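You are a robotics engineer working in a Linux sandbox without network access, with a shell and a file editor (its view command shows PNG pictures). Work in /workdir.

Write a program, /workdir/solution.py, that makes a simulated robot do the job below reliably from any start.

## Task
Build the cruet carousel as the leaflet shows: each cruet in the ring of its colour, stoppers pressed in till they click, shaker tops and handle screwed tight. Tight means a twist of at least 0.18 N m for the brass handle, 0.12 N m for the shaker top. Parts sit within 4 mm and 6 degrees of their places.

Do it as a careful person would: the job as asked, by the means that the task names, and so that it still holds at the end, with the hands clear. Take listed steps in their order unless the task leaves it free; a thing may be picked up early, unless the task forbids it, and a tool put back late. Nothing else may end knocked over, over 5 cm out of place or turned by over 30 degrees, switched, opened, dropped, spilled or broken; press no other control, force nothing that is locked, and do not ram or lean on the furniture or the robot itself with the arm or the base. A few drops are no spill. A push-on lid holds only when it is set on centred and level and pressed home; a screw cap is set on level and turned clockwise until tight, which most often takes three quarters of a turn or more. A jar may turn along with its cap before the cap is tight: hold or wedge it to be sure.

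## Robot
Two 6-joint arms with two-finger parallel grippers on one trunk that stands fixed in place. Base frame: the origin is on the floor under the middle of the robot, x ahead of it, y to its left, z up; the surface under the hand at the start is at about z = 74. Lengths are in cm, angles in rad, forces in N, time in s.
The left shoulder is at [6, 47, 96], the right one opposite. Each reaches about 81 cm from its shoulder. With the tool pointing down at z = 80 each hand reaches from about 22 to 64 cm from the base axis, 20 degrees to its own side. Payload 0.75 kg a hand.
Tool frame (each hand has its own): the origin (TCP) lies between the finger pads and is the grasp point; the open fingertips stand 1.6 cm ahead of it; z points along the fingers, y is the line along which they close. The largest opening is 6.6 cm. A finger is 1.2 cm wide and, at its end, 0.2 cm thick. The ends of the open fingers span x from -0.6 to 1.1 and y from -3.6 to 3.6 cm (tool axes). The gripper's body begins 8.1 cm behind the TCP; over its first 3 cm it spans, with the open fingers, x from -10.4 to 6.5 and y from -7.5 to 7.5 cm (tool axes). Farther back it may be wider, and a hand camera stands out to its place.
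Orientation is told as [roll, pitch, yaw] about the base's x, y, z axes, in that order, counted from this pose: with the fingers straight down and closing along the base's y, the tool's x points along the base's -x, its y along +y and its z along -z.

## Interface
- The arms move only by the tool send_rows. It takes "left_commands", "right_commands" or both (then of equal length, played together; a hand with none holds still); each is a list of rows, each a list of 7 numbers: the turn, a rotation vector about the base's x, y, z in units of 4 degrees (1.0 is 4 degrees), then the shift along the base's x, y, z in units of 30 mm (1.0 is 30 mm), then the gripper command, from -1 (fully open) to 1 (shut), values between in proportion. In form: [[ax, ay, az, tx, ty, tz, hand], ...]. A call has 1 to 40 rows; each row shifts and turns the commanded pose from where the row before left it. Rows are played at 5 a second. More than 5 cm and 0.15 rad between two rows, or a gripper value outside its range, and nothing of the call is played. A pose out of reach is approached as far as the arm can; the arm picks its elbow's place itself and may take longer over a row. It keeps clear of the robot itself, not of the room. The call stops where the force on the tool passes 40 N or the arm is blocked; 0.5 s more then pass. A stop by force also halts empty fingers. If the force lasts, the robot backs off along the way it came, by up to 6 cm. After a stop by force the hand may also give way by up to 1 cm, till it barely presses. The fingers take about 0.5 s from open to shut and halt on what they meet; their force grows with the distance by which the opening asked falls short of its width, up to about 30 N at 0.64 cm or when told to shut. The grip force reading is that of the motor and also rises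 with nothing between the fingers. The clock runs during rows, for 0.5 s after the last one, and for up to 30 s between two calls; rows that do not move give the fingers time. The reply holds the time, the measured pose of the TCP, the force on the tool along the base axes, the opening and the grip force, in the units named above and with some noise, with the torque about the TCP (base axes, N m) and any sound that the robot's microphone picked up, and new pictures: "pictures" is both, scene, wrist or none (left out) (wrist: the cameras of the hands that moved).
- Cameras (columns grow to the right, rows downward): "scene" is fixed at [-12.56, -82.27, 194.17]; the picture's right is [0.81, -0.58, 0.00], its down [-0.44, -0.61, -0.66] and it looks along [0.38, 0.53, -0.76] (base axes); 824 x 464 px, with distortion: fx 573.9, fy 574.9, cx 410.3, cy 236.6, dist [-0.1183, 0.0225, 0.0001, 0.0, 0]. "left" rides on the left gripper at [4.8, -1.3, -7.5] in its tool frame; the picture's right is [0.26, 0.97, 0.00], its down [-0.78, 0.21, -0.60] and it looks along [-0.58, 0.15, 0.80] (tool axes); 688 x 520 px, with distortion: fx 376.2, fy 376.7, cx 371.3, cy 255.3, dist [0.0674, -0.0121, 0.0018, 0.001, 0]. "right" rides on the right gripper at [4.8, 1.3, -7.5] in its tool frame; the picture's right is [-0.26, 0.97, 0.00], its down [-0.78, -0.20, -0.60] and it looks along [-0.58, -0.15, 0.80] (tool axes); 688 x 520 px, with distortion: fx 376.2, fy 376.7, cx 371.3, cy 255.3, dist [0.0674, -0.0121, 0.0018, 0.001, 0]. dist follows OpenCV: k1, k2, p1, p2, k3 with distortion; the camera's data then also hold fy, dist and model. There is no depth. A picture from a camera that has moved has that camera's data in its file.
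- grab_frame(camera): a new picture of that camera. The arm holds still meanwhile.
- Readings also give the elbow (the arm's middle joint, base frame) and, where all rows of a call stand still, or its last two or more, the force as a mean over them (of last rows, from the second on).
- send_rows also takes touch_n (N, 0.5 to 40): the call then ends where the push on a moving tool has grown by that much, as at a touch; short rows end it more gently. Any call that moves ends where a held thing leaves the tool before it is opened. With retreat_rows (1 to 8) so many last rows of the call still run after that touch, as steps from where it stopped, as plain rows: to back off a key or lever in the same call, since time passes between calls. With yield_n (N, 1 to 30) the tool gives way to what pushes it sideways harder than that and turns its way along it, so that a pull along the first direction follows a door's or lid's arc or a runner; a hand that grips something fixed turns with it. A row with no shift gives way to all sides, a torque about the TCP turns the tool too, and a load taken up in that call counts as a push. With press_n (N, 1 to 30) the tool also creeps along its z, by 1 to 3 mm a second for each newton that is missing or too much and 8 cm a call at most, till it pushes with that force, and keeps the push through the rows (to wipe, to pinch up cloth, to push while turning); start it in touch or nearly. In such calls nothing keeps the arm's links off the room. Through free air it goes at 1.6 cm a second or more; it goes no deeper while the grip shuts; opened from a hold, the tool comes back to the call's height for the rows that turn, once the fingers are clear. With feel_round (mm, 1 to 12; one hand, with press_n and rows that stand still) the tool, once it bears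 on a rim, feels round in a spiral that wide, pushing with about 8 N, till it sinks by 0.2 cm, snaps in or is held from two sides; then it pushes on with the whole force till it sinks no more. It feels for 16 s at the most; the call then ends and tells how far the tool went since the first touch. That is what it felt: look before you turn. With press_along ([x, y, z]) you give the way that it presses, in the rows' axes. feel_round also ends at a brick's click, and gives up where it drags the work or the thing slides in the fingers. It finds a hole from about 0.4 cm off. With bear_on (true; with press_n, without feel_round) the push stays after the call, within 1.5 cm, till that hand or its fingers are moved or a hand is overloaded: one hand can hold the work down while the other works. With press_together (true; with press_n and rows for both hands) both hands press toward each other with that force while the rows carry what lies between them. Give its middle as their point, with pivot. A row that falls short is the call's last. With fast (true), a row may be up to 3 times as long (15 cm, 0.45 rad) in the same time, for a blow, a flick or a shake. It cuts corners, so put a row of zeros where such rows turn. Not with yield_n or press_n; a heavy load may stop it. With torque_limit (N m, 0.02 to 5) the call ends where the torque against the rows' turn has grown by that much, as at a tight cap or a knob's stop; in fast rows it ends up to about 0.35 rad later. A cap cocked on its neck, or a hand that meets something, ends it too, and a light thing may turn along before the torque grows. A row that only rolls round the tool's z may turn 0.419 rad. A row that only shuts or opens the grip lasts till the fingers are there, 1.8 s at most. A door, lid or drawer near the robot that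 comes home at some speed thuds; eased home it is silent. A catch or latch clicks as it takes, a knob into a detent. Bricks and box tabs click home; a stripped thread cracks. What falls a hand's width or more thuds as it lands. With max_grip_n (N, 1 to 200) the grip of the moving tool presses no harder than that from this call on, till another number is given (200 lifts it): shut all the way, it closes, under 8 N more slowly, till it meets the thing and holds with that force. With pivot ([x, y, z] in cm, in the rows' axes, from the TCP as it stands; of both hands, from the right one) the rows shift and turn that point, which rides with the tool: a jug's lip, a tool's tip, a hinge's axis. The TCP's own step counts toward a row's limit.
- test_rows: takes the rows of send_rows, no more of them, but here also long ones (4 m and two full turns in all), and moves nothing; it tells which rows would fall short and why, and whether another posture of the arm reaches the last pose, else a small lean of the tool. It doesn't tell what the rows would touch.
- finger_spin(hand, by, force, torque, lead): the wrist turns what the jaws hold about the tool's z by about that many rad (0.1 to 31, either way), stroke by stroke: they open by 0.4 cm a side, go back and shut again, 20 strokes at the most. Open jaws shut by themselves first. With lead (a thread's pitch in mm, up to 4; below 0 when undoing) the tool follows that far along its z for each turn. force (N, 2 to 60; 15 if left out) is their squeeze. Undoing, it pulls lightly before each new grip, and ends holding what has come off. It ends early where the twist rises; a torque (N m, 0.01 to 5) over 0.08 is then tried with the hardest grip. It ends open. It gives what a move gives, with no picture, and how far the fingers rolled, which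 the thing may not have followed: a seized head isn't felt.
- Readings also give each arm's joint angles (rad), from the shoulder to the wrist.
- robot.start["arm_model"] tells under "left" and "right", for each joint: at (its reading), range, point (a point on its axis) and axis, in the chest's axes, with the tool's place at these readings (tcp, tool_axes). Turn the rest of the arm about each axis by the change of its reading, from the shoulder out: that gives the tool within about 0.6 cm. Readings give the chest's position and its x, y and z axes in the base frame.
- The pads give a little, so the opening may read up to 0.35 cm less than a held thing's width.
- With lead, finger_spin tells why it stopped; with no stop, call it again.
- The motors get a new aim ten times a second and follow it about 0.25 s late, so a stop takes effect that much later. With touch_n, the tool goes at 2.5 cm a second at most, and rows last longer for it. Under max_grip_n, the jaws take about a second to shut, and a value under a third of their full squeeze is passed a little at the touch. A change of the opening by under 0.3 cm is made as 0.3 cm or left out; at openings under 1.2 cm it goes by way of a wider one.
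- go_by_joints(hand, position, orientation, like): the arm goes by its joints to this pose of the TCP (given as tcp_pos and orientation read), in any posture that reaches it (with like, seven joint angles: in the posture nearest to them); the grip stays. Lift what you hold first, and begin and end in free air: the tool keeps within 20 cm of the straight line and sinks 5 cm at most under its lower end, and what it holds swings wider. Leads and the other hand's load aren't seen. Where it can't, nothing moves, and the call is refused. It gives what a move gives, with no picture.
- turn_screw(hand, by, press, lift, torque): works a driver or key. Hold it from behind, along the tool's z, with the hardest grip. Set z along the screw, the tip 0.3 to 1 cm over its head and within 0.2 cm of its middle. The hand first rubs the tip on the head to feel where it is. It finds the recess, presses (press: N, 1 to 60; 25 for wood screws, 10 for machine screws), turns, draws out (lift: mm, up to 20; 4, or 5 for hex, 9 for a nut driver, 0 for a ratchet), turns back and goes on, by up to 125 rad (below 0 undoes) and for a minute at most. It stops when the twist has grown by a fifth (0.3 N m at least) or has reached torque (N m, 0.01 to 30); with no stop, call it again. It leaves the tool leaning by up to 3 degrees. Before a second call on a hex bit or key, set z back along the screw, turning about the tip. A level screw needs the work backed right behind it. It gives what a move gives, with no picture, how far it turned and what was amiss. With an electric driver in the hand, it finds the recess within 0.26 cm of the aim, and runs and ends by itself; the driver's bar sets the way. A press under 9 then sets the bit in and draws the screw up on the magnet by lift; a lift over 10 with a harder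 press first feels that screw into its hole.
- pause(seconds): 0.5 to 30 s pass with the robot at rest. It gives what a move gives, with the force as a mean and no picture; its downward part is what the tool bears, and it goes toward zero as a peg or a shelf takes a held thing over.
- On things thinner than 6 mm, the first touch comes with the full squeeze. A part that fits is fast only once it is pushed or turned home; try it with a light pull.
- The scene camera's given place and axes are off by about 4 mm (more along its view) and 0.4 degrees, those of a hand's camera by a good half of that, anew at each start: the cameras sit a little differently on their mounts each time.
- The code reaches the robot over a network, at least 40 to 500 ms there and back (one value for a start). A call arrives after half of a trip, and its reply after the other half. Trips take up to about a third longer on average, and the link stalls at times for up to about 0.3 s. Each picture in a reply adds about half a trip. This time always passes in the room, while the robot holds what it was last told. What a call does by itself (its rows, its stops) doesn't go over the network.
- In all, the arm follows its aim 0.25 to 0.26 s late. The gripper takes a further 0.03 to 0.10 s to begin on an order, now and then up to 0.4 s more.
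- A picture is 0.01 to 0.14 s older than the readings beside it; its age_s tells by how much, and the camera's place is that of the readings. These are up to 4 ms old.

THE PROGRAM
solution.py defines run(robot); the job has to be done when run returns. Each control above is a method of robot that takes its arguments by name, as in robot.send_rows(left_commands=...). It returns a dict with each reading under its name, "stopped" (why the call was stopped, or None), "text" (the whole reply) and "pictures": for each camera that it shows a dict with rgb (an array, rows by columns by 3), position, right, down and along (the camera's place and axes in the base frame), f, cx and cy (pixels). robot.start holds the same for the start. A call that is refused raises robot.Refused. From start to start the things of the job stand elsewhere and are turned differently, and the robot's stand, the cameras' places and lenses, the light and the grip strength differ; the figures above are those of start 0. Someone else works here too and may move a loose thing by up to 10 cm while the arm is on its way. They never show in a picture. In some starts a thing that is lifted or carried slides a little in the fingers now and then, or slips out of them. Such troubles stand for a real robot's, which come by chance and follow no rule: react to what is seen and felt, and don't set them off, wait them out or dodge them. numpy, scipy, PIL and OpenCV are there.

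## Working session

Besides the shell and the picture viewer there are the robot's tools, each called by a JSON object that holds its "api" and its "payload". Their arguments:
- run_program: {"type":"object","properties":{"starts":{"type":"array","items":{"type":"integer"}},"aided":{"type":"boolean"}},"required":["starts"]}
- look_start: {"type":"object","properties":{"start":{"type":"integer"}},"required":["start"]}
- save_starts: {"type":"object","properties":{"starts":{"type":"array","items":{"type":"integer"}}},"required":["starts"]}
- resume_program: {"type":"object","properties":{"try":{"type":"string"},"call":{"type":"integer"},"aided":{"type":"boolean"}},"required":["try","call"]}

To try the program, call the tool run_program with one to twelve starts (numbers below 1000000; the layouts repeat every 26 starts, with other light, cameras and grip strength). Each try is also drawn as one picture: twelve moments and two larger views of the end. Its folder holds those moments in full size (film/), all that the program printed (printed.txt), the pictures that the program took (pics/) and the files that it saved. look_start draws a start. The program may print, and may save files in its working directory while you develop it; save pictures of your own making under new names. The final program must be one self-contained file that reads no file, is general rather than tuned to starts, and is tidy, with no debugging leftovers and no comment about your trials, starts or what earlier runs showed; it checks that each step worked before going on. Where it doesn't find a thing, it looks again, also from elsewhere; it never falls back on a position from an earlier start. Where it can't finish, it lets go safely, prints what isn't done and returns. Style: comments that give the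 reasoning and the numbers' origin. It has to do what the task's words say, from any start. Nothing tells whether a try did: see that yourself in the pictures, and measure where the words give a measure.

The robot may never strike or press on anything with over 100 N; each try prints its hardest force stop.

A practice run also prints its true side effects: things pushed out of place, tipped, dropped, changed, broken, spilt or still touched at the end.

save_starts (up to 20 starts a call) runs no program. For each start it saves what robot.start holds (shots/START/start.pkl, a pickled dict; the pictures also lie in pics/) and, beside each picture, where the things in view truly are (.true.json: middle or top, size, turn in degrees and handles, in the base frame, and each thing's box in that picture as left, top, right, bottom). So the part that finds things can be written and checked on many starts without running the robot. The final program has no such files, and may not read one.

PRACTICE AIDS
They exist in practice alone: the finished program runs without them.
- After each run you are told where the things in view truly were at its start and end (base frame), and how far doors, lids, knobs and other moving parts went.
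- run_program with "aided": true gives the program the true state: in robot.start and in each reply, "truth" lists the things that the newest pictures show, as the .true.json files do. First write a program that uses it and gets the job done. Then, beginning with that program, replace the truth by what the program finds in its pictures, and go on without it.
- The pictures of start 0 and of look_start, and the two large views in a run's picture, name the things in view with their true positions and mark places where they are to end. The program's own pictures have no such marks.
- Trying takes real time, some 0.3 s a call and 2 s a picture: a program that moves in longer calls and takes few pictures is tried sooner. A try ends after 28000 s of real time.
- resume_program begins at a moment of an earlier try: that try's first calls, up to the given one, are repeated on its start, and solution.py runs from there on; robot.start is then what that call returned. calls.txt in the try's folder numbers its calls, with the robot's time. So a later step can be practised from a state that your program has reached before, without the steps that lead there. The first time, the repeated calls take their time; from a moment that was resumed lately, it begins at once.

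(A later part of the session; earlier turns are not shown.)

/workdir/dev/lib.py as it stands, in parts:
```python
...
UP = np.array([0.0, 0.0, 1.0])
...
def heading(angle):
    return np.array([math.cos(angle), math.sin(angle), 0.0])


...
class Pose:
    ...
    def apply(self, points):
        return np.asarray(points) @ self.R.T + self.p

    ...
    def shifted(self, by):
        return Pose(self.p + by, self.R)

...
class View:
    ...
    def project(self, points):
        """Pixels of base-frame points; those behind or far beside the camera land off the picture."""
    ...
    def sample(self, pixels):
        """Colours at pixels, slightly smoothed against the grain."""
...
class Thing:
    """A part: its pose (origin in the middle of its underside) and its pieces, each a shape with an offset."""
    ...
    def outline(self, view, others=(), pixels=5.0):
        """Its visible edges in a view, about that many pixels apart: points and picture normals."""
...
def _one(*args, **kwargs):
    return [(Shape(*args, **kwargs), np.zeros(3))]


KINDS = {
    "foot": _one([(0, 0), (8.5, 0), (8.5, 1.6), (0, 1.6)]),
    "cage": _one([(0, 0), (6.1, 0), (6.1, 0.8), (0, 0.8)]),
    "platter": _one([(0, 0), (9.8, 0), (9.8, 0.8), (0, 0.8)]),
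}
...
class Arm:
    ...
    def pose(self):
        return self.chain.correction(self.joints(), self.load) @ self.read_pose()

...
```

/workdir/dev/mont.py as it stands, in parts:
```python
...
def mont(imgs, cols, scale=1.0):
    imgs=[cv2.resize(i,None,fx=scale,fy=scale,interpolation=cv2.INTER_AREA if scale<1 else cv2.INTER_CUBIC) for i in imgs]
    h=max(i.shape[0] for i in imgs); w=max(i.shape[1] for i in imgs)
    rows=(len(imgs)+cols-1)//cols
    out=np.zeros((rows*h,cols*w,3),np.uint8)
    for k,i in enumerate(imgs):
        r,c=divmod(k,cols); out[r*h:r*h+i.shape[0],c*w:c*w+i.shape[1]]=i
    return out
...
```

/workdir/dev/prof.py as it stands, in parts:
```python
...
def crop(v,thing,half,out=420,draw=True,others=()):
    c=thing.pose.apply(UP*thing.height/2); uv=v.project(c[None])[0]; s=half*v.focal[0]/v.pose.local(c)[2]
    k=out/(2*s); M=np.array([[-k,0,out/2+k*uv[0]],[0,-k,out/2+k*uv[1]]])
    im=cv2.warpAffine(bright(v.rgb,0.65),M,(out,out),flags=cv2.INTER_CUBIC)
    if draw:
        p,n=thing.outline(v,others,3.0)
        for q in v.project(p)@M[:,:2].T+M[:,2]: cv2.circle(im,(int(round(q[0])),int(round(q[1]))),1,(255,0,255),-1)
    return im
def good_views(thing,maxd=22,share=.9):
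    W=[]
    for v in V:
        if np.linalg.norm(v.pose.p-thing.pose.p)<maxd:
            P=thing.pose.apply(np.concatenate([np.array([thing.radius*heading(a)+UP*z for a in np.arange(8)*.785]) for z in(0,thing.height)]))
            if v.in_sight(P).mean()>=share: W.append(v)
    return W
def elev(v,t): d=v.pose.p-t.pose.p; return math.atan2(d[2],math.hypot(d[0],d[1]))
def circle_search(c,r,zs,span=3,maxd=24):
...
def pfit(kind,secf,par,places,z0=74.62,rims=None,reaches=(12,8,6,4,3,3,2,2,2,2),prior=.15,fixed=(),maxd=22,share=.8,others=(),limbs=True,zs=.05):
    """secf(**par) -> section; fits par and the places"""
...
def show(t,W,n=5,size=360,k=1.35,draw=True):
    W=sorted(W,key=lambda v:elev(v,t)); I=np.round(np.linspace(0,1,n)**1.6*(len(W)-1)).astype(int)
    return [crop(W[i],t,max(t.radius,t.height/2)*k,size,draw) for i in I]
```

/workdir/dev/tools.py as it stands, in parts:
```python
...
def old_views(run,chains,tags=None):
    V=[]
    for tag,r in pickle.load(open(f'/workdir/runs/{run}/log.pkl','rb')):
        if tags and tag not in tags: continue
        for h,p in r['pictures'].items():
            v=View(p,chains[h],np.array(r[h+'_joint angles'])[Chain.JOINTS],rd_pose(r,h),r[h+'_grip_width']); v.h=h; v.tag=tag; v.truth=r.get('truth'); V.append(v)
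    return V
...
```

View /workdir/v/a.png

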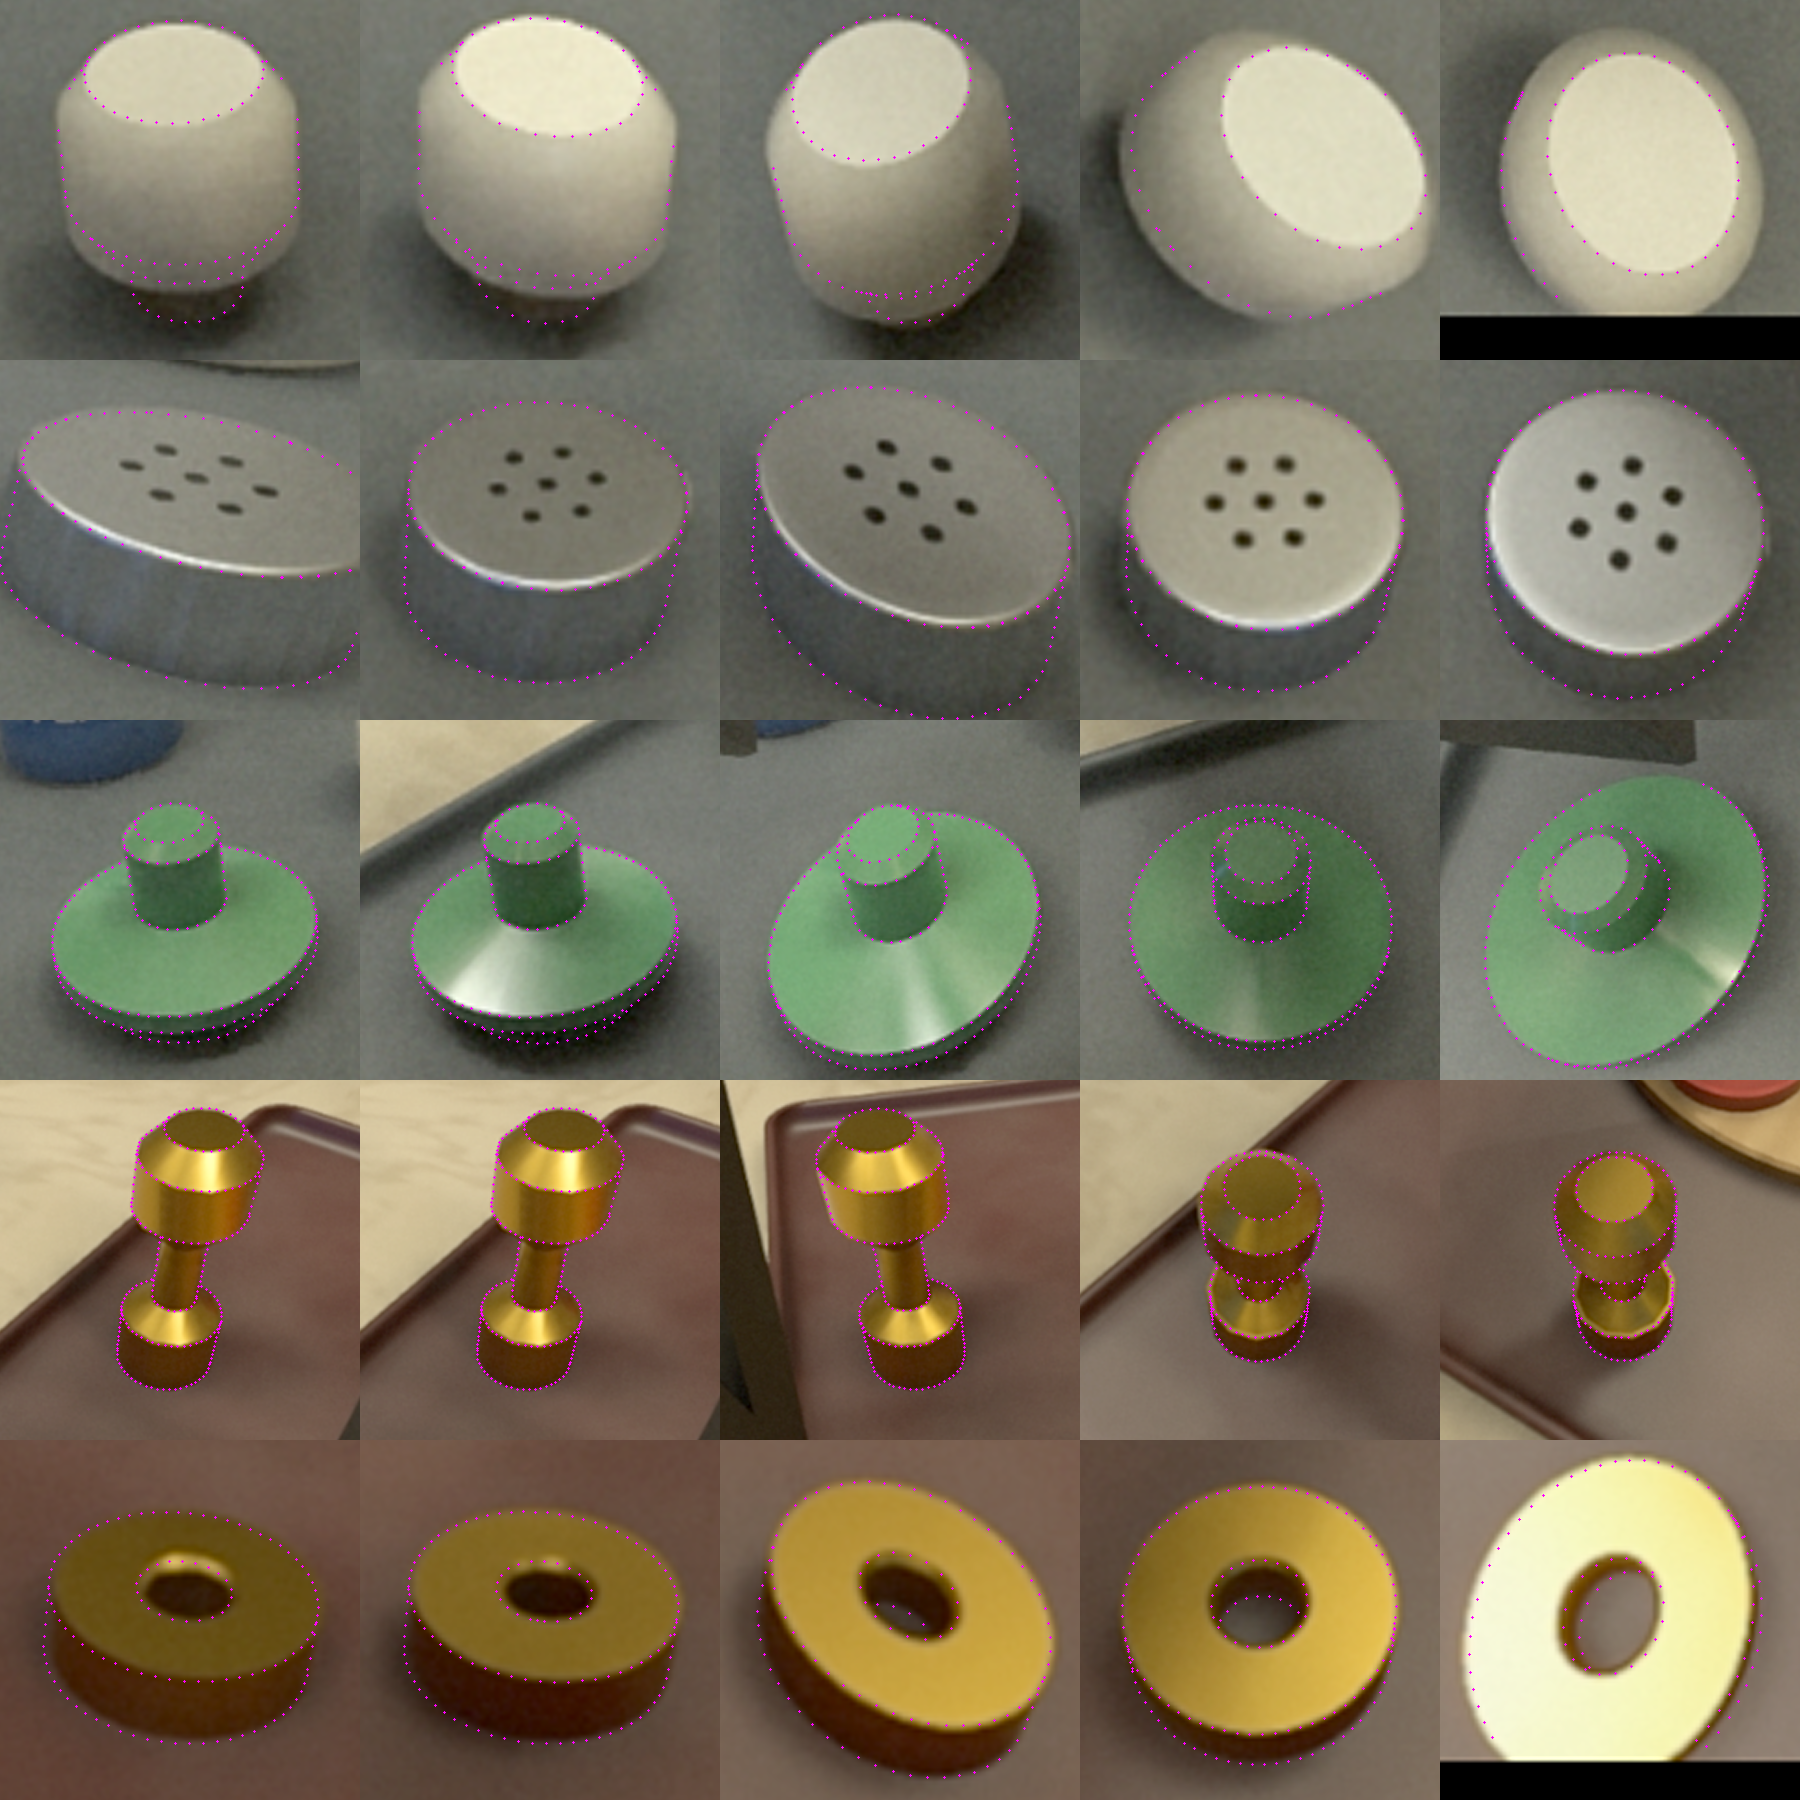

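```bash
cd /workdir/dev && cat > t11.py <<'E'
from prof import *
rows=[]
T,W=pfit('shaker',lambda r0,z0,r,z1,r2,z2,z3,ri:[(0,0),(r0,0),(r,z0),(r,z1),(r2,z2),(r2,z3),(ri,z3),(ri,z3-1.5),(0,z3-1.5)],dict(r0=1.8,z0=.2,r=2,z1=4.2,r2=1.42,z2=4.7,z3=6,ri=1.1),[(41.2,-30.1),(49.5,-37.5)],rims=[1,2,3,4,5,6],reaches=(8,6,5,4,3,3,2,2,2),maxd=25)
rows+=show(T[0],W[0],3)+show(T[1],W[1],2)
T,W=pfit('pot',lambda r0,z0,r,z3,ri:[(0,0),(r0,0),(r,z0),(r,z3),(ri,z3),(ri,z3-3),(0,z3-3)],dict(r0=1.8,z0=.2,r=2,z3=4.8,ri=1.65),[(49.5,-30.1)],rims=[1,2,3,4],reaches=(8,6,5,4,3,3,2,2,2),maxd=25)
rows+=show(T[0],W[0])
T,W=pfit('bottle',lambda r0,z0,r,z1,r2,z2,z3,ri:[(0,0),(r0,0),(r,z0),(r,z1),(r2,z2),(r2,z3),(ri,z3),(ri,z3-1.5),(0,z3-1.5)],dict(r0=1.8,z0=.2,r=2,z1=4.8,r2=.95,z2=6.2,z3=7.6,ri=.65),[(56.2,-31.1),(57.5,-37.5)],rims=[1,2,3,4,5,6],reaches=(8,6,5,4,3,3,2,2,2),maxd=25,prior=.3)
rows+=show(T[0],W[0],2)+show(T[1],W[1],3)
T,W=pfit('cage',lambda r,z,r1,z1,ri:[(ri,0),(r,0),(r,z),(r1,z),(r1,z1),(ri,z1)],dict(r=6.1,z=1,r1=1.4,z1=1.9,ri=.65),[(53.8,-48.8)],reaches=(8,6,5,4,3,3,2,2,2),maxd=28,share=.5)
rows+=show(T[0],W[0],k=.8)
T,W=pfit('platter',lambda r,z,r1,z1,ri:[(ri,0),(r,0),(r,z),(r1,z),(r1,z1),(ri,z1)],dict(r=9.8,z=.8,r1=1.7,z1=3.2,ri=.65),[(47.75,12.9)],reaches=(8,6,5,4,3,3,2,2,2),maxd=28,share=.4)
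rows+=show(T[0],W[0],k=.35)
cv2.imwrite('/workdir/v/a.png',mont(rows,5))
E
time python3 t11.py
```

```text
shaker {'r0': 1.82, 'z0': 0.26, 'r': 2.0, 'z1': 4.23, 'r2': 1.4, 'z2': 4.66, 'z3': 5.99, 'ri': 1.03} [array([ 41.21, -30.05,  74.61]), array([ 49.54, -37.44,  74.64])] share 0.50 [17, 12]
pot {'r0': 1.85, 'z0': 0.22, 'r': 1.99, 'z3': 4.81, 'ri': 1.64} [array([ 49.52, -30.03,  74.62])] share 0.55 [10]
bottle {'r0': 1.75, 'z0': 0.29, 'r': 1.97, 'z1': 4.89, 'r2': 1.08, 'z2': 6.3, 'z3': 7.67, 'ri': 0.65} [array([ 56.2 , -31.01,  74.62]), array([ 57.51, -37.4 ,  74.63])] share 0.48 [8, 11]
cage {'r': 6.12, 'z': 1.0, 'r1': 1.4, 'z1': 1.84, 'ri': 0.65} [array([ 53.91, -48.73,  74.68])] share 0.58 [13]
platter {'r': 9.81, 'z': 0.92, 'r1': 1.68, 'z1': 3.25, 'ri': 0.66} [array([47.72, 12.92, 74.64])] share 0.45 [6]
real	0m1.786s
user	0m1.789s
sys	0m0.224s
```

View /workdir/v/a.png

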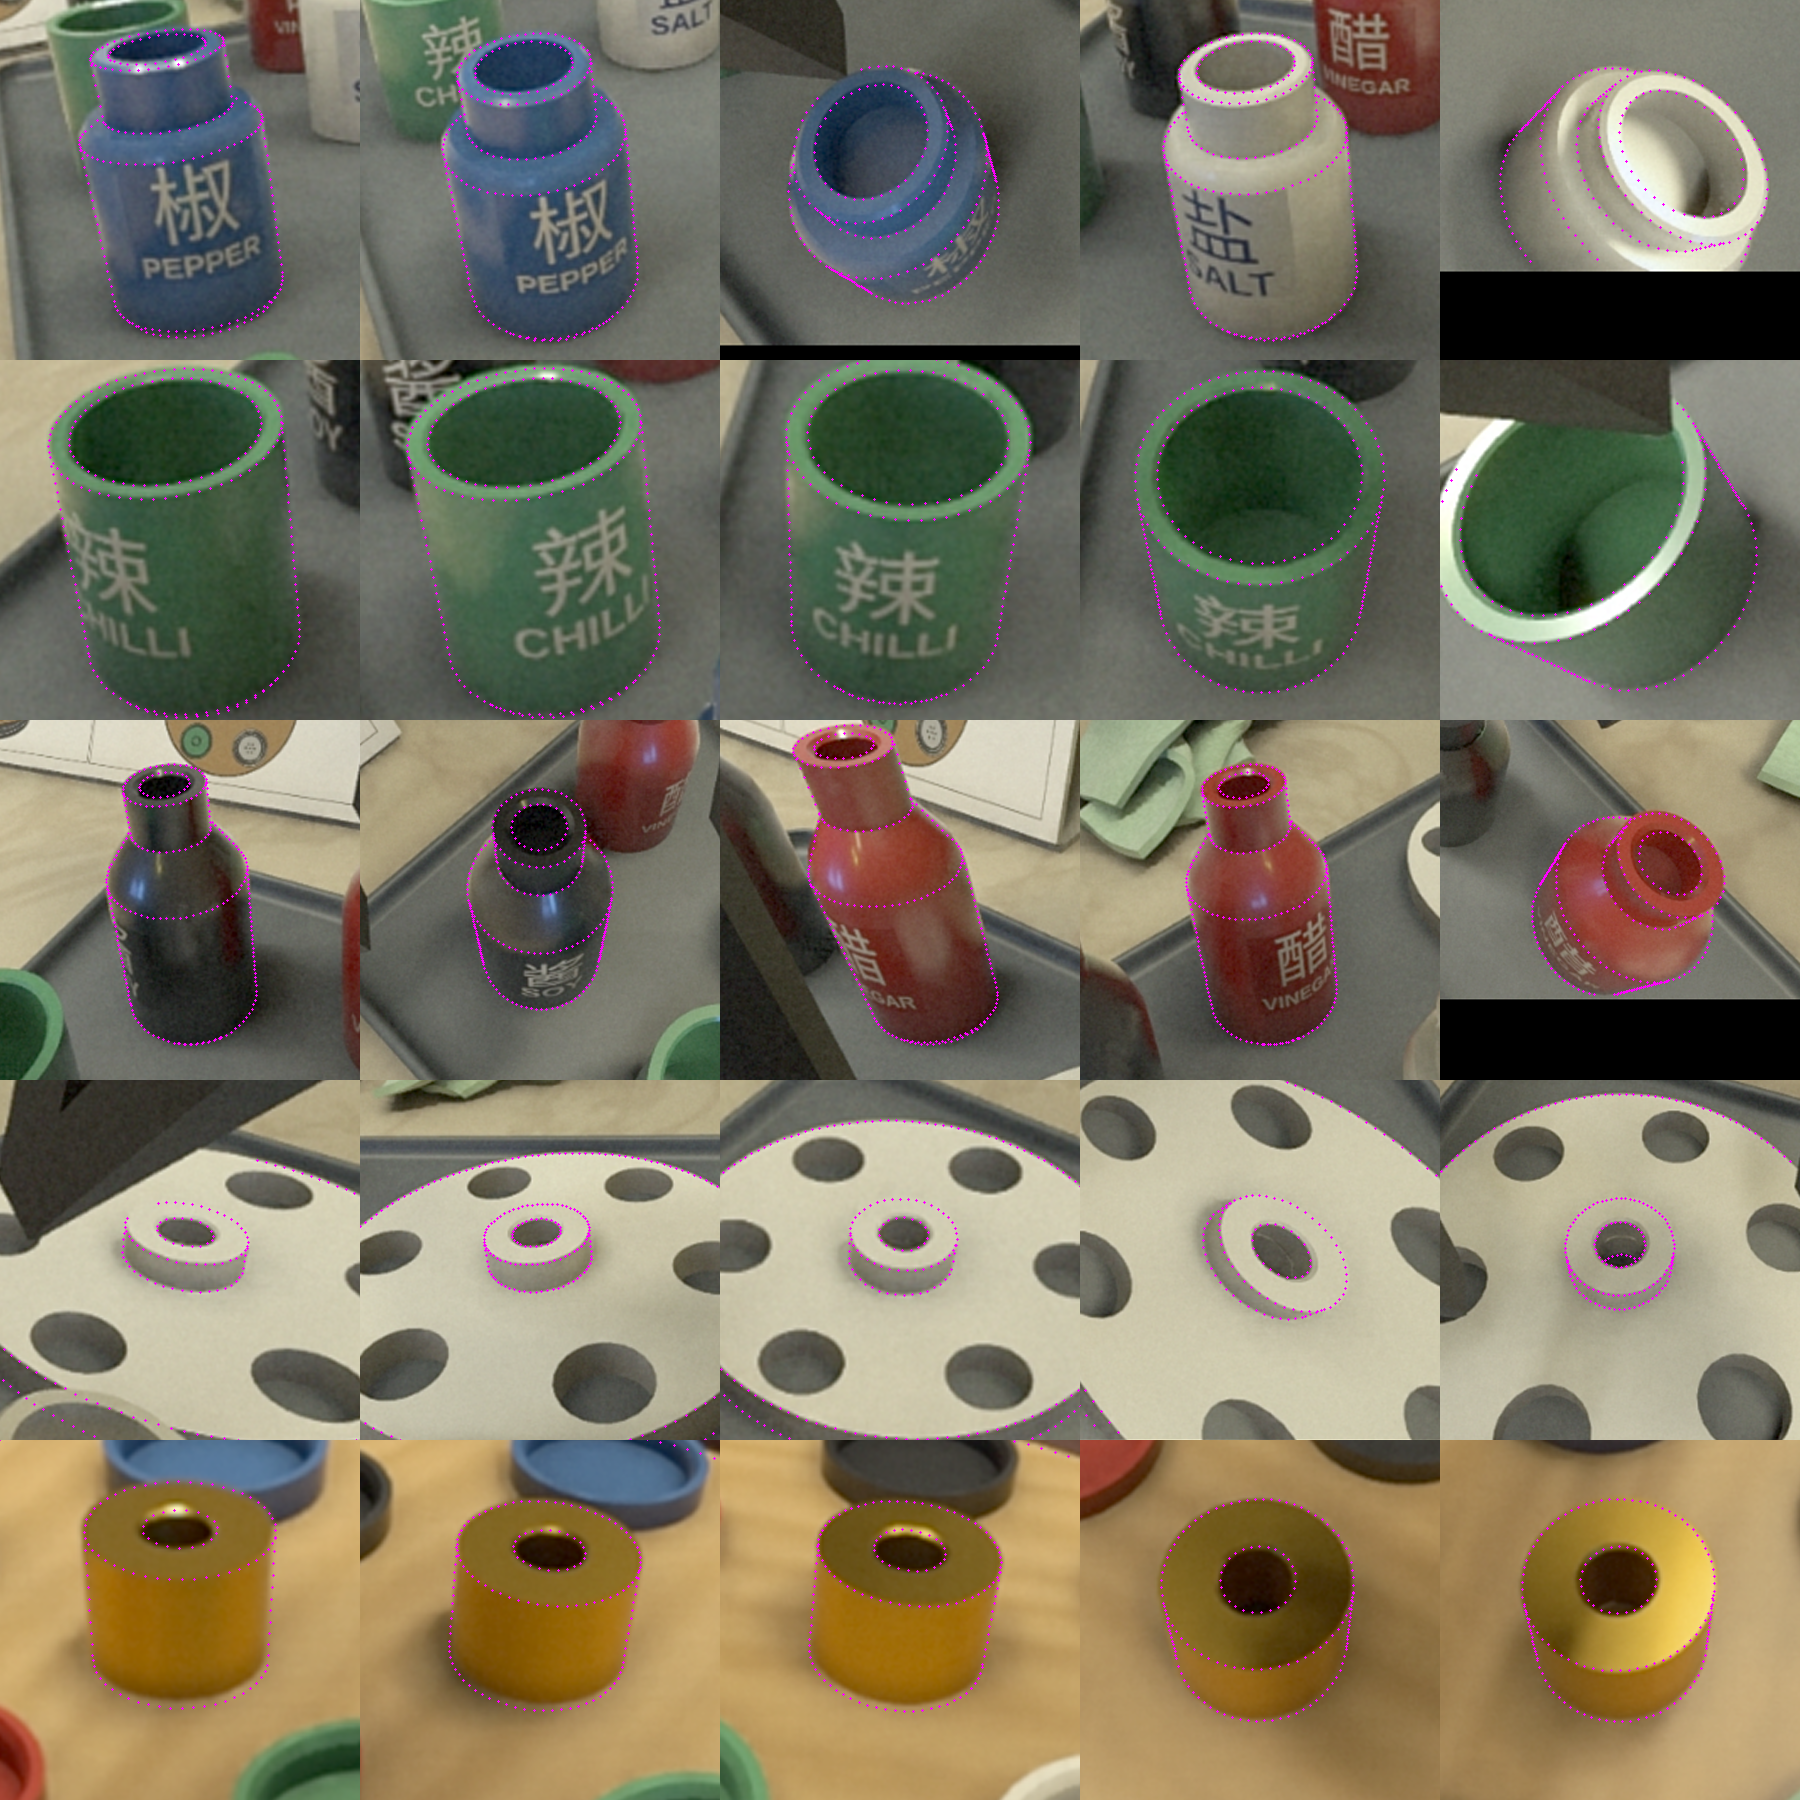

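```bash
cd /workdir/dev && cat > t12.py <<'E'
from prof import *
import prof
prof.V+=[v for v in old_views('005_start0',C,('v',))+old_views('004_start0',C)]
rows=[]
c=np.array([47.72,12.92,74.64])
P=[circle_search(c+6.7*heading(a)+UP*1.7,2.3,[76.3],span=2.2,maxd=30)[1:3] for a in np.radians([-2+72*k+36 for k in range(5)])]
print(P)
T,W=pfit('ring',lambda z0,r,z1,r1,ri,zi,zf:[(0,z0),(r,z0),(r,z1),(r1,z1),(ri,zi),(ri,zf),(0,zf)],dict(z0=1,r=2.5,z1=1.7,r1=2.2,ri=2.1,zi=1.6,zf=1.1),P,z0=74.64,zs=.01,reaches=(12,8,6,5,4,3,3,2,2,2),maxd=24,share=.9)
for t in T: d=t.pose.p-c; print(np.hypot(*d[:2]),np.degrees(np.arctan2(d[1],d[0])))
k=np.argsort([-len(w) for w in W])
rows+=show(T[k[0]],W[k[0]],4,450)+show(T[k[1]],W[k[1]],4,450,draw=False)
c=np.array([53.91,-48.73,74.68])
P=[circle_search(c+4.6*heading(a)+UP*1.0,1.08,[75.68],span=2.2,maxd=26)[1:3] for a in np.radians([60*k for k in range(6)])]
T,W=pfit('pocket',lambda r,r0,z:[(r0,0),(r+.3,0),(r+.3,z),(r,z)],dict(r=1.08,r0=1.08,z=1),P,rims=[0,3],limbs=False,z0=74.68,zs=.01,reaches=(6,5,4,3,3,2,2,2),maxd=24,share=.9)
for t in T: d=t.pose.p-c; print(np.hypot(*d[:2]),np.degrees(np.arctan2(d[1],d[0])))
T,W=pfit('foot',lambda r,z0,r1,z1,ra,rb,rs,zs,rt,zt,zu,ru,zv:[(0,0),(r,0),(r,z0),(r1,z1),(ra,z1),(rb,z1),(rs,z1),(rs,zs),(rt,zt),(rt,zu),(ru,zv),(0,zv)],dict(r=8.5,z0=1,r1=8,z1=1.6,ra=5.3,rb=3.9,rs=.6,zs=6.6,rt=.4,zt=6.8,zu=9.0,ru=.25,zv=9.15),[(45.7,-11.6)],z0=74.14,reaches=(8,6,5,4,3,3,2,2,2),maxd=28,share=.4)
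t=T[0]; KINDS['x']=lib._one([(0,0),(.6,0),(.6,3.4),(0,3.4)]); s=Thing('x',t.pose.shifted(UP*6.0)); Ws=sorted(good_views(s,17),key=lambda v:elev(v,s))[:4]
s.outline=lambda v,o,p: t.outline(v,o,p)
rows+=[crop(v,s,2.0,450,True) for v in Ws]+[crop(v,s,2.0,450,False) for v in Ws]
cv2.imwrite('/workdir/v/a.png',mont(rows,4))
E
time python3 t12.py
```

```text
[array([53.31, 16.87]), array([45.43, 20.6 ]), array([39.94, 12.95]), array([45.23,  5.62]), array([53.12,  8.68])]
ring {'z0': 1.03, 'r': 2.46, 'z1': 1.63, 'r1': 2.2, 'ri': 2.15, 'zi': 1.56, 'zf': 1.14} [array([53.42, 16.99, 74.64]), array([45.47, 20.64, 74.64]), array([39.94, 12.95, 74.64]), array([45.24,  5.63, 74.64]), array([53.24,  8.6 , 74.64])] share 0.13 [3, 3, 0, 1, 1]
7.004681440546795 35.49223430899789
8.04712537628548 106.27176230095431
7.775992116602077 179.75075474641105
7.703638812369201 -108.77507017386228
7.011230894784631 -38.04570863138161
pocket {'r': 1.06, 'r0': 1.09, 'z': 1.01} [array([ 57.89, -51.01,  74.68]), array([ 57.88, -46.41,  74.68]), array([ 49.9 , -46.44,  74.68]), array([ 49.92, -51.03,  74.68]), array([ 49.92, -51.03,  74.68]), array([ 57.89, -51.01,  74.68])] share 0.66 [6, 8, 9, 7, 7, 6]
4.587600085199285 -29.76498855132169
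4.596222555843078 30.353830169461748
4.618892400474066 150.2419068280573
4.6033055424193545 -150.0688745497274
4.603295769988892 -150.06898565838685
4.587436421319488 -29.764331674037603
foot {'r': 8.49, 'z0': 1.0, 'r1': 8.02, 'z1': 1.53, 'ra': 5.32, 'rb': 3.89, 'rs': 0.6, 'zs': 6.65, 'rt': 0.38, 'zt': 6.89, 'zu': 8.88, 'ru': 0.29, 'zv': 9.05} [array([ 45.66, -11.55,  74.15])] share 0.66 [15]
real	0m2.286s
user	0m2.083s
sys	0m0.420s
```

View /workdir/v/a.png

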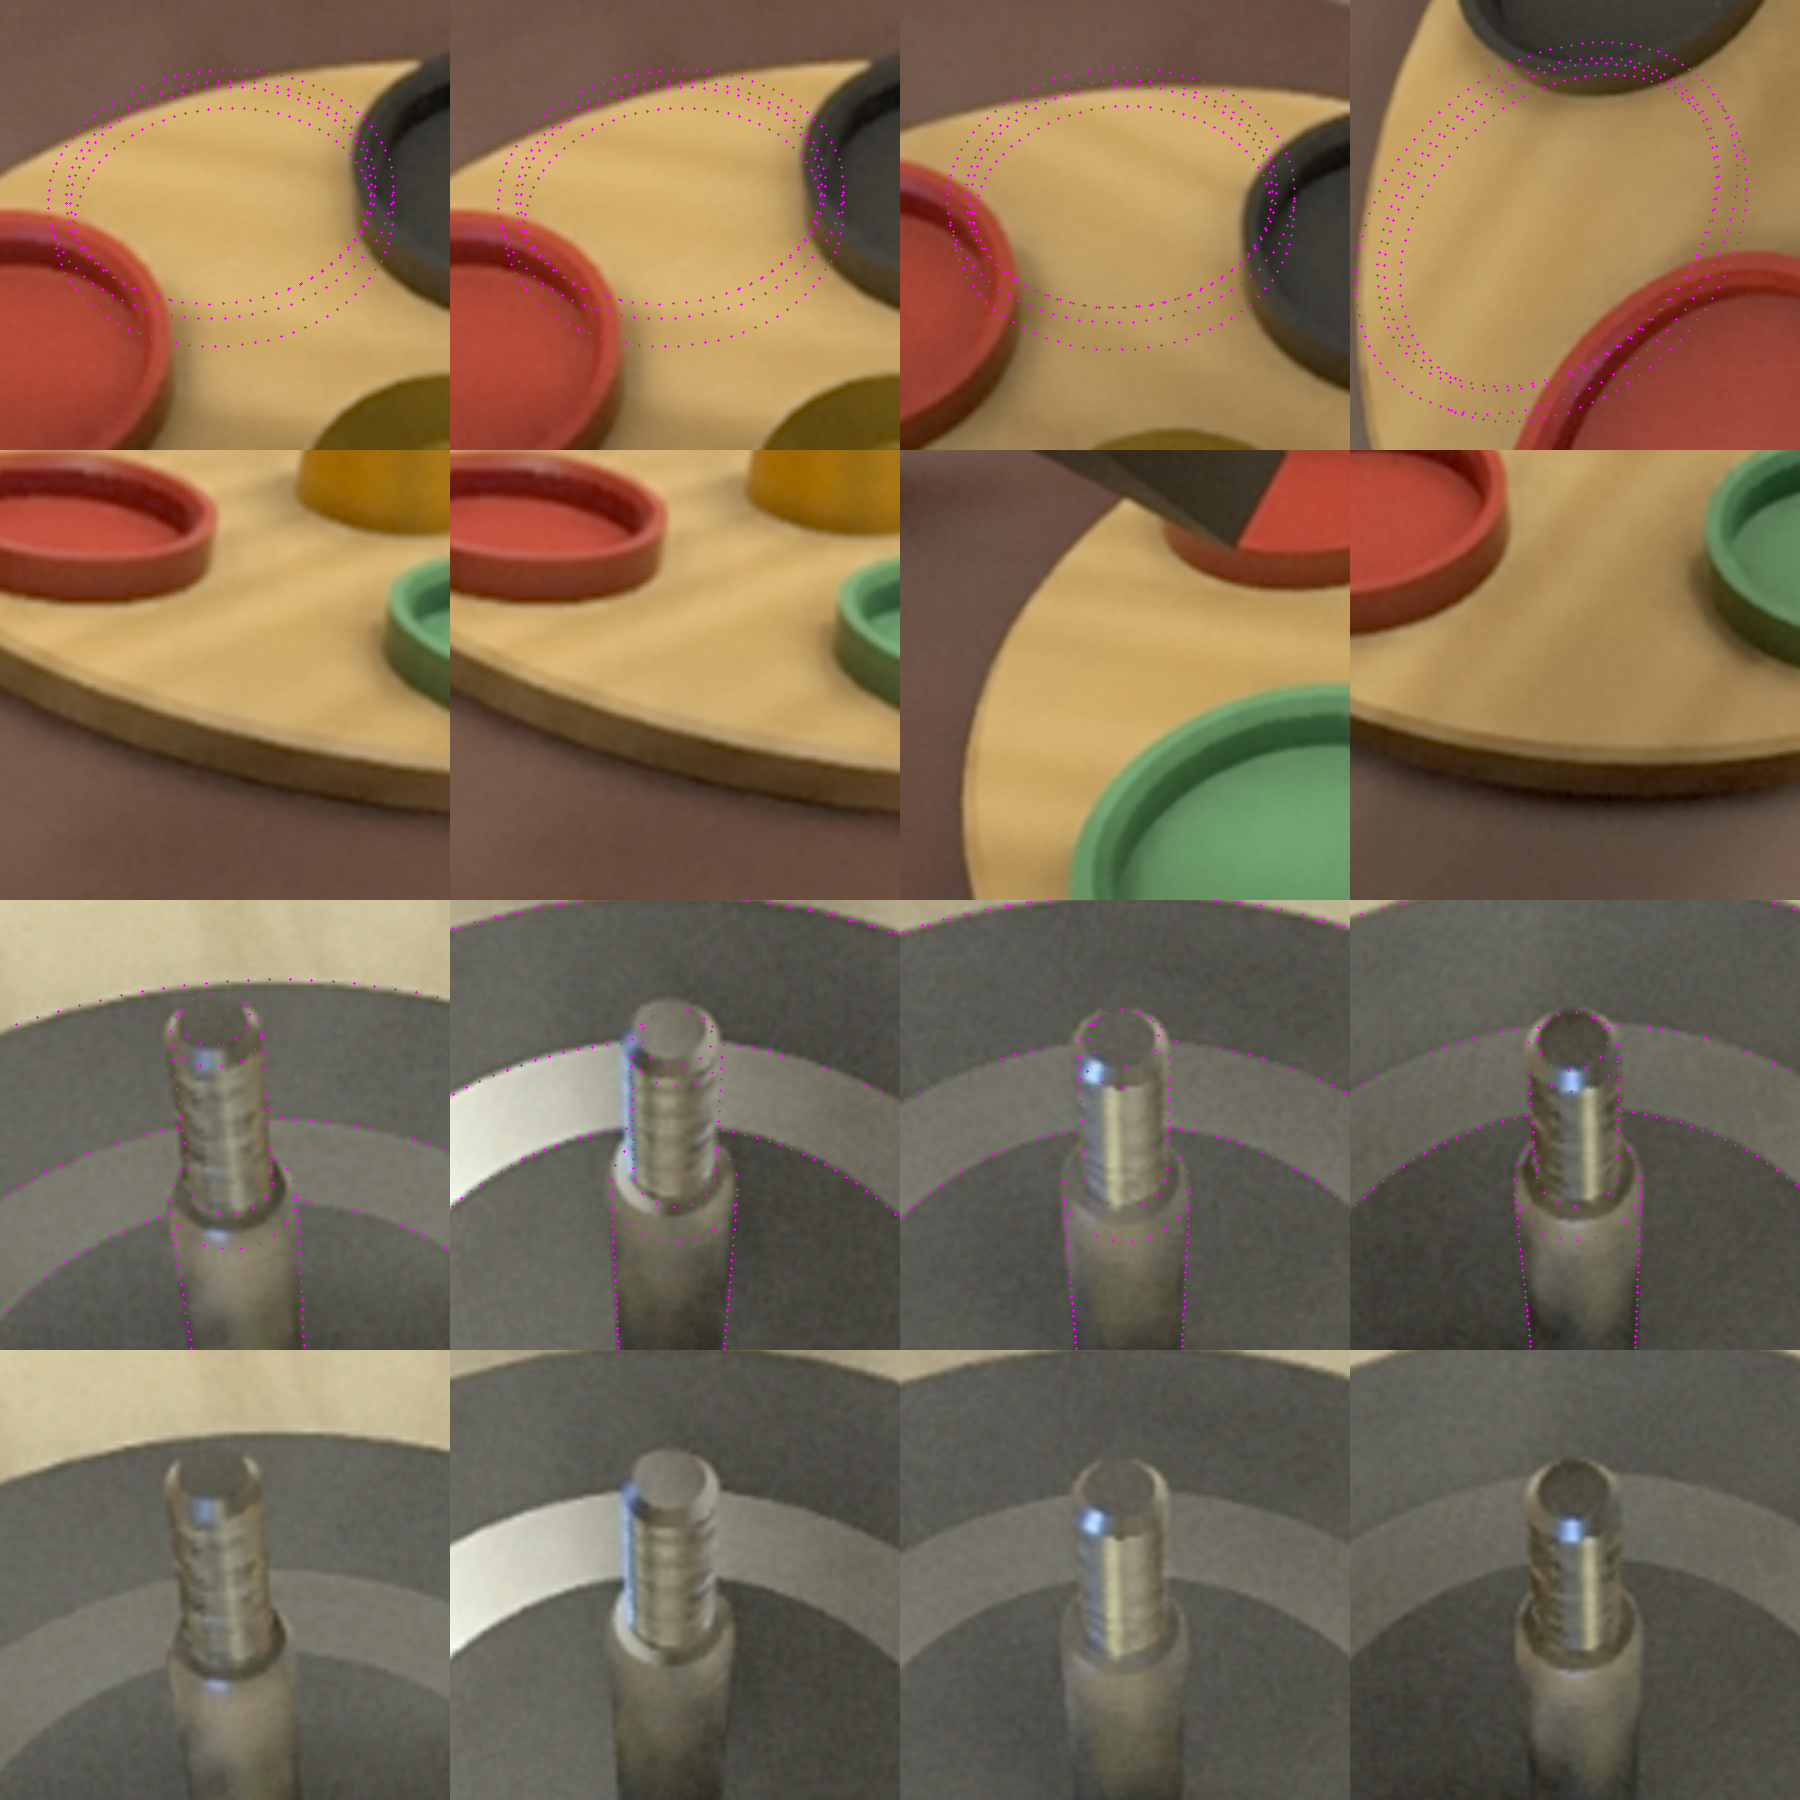

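```bash
cd /workdir/dev && cat > t12.py <<'E'
from prof import *
import prof
prof.V+=[v for v in old_views('005_start0',C,('v',))+old_views('004_start0',C)]
rows=[]
c=np.array([47.72,12.92,74.64])
P=[circle_search(c+6.7*heading(a)+UP*1.7,2.3,[76.3],span=1.6,maxd=30)[1:3] for a in np.radians([-2+72*k for k in range(5)])]
T,W=pfit('ring',lambda z0,r,z1,r1,ri,zi,zf:[(0,z0),(r,z0),(r,z1),(r1,z1),(ri,zi),(ri,zf),(0,zf)],dict(z0=1,r=2.45,z1=1.7,r1=2.2,ri=2.1,zi=1.5,zf=1.1),P,z0=74.64,zs=.01,reaches=(12,8,6,5,4,3,3,2,2,2),maxd=28,share=.8)
for t in T: d=t.pose.p-c; print(np.hypot(*d[:2]),np.degrees(np.arctan2(d[1],d[0])), [W[0][0].sample(W[0][0].project(t.pose.apply([[0,0,1.1]])))])
k=np.argsort([-len(w) for w in W])
rows+=show(T[k[0]],W[k[0]],4,450,1.15)+show(T[k[1]],W[k[1]],4,450,1.15)
cv2.imwrite('/workdir/v/a.png',mont(rows,4))
E
time python3 t12.py
```

```text
ring {'z0': 1.05, 'r': 2.43, 'z1': 1.76, 'r1': 2.3, 'ri': 2.14, 'zi': 1.57, 'zf': 1.03} [array([54.5 , 12.84, 74.64]), array([49.89, 19.34, 74.64]), array([42.29, 16.94, 74.64]), array([42.11,  8.98, 74.64]), array([49.75,  6.41, 74.64])] share 0.39 [4, 7, 8, 3, 3]
6.780860563602195 -0.6893038820144042 [array([[28.96, 27.41, 22.4 ]], dtype=float32)]
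6.782702493971334 71.30917907594366 [array([[125.76,  32.9 ,  21.12]], dtype=float32)]
6.759314640480899 143.5091294248308 [array([[ 84.58, 123.59,  77.07]], dtype=float32)]
6.854452407320281 -144.8892310597933 [array([[200.96, 188.93, 149.64]], dtype=float32)]
6.815728077366743 -72.65513468597996 [array([[42.37, 67.52, 97.18]], dtype=float32)]
real	0m1.173s
user	0m1.150s
sys	0m0.234s
```

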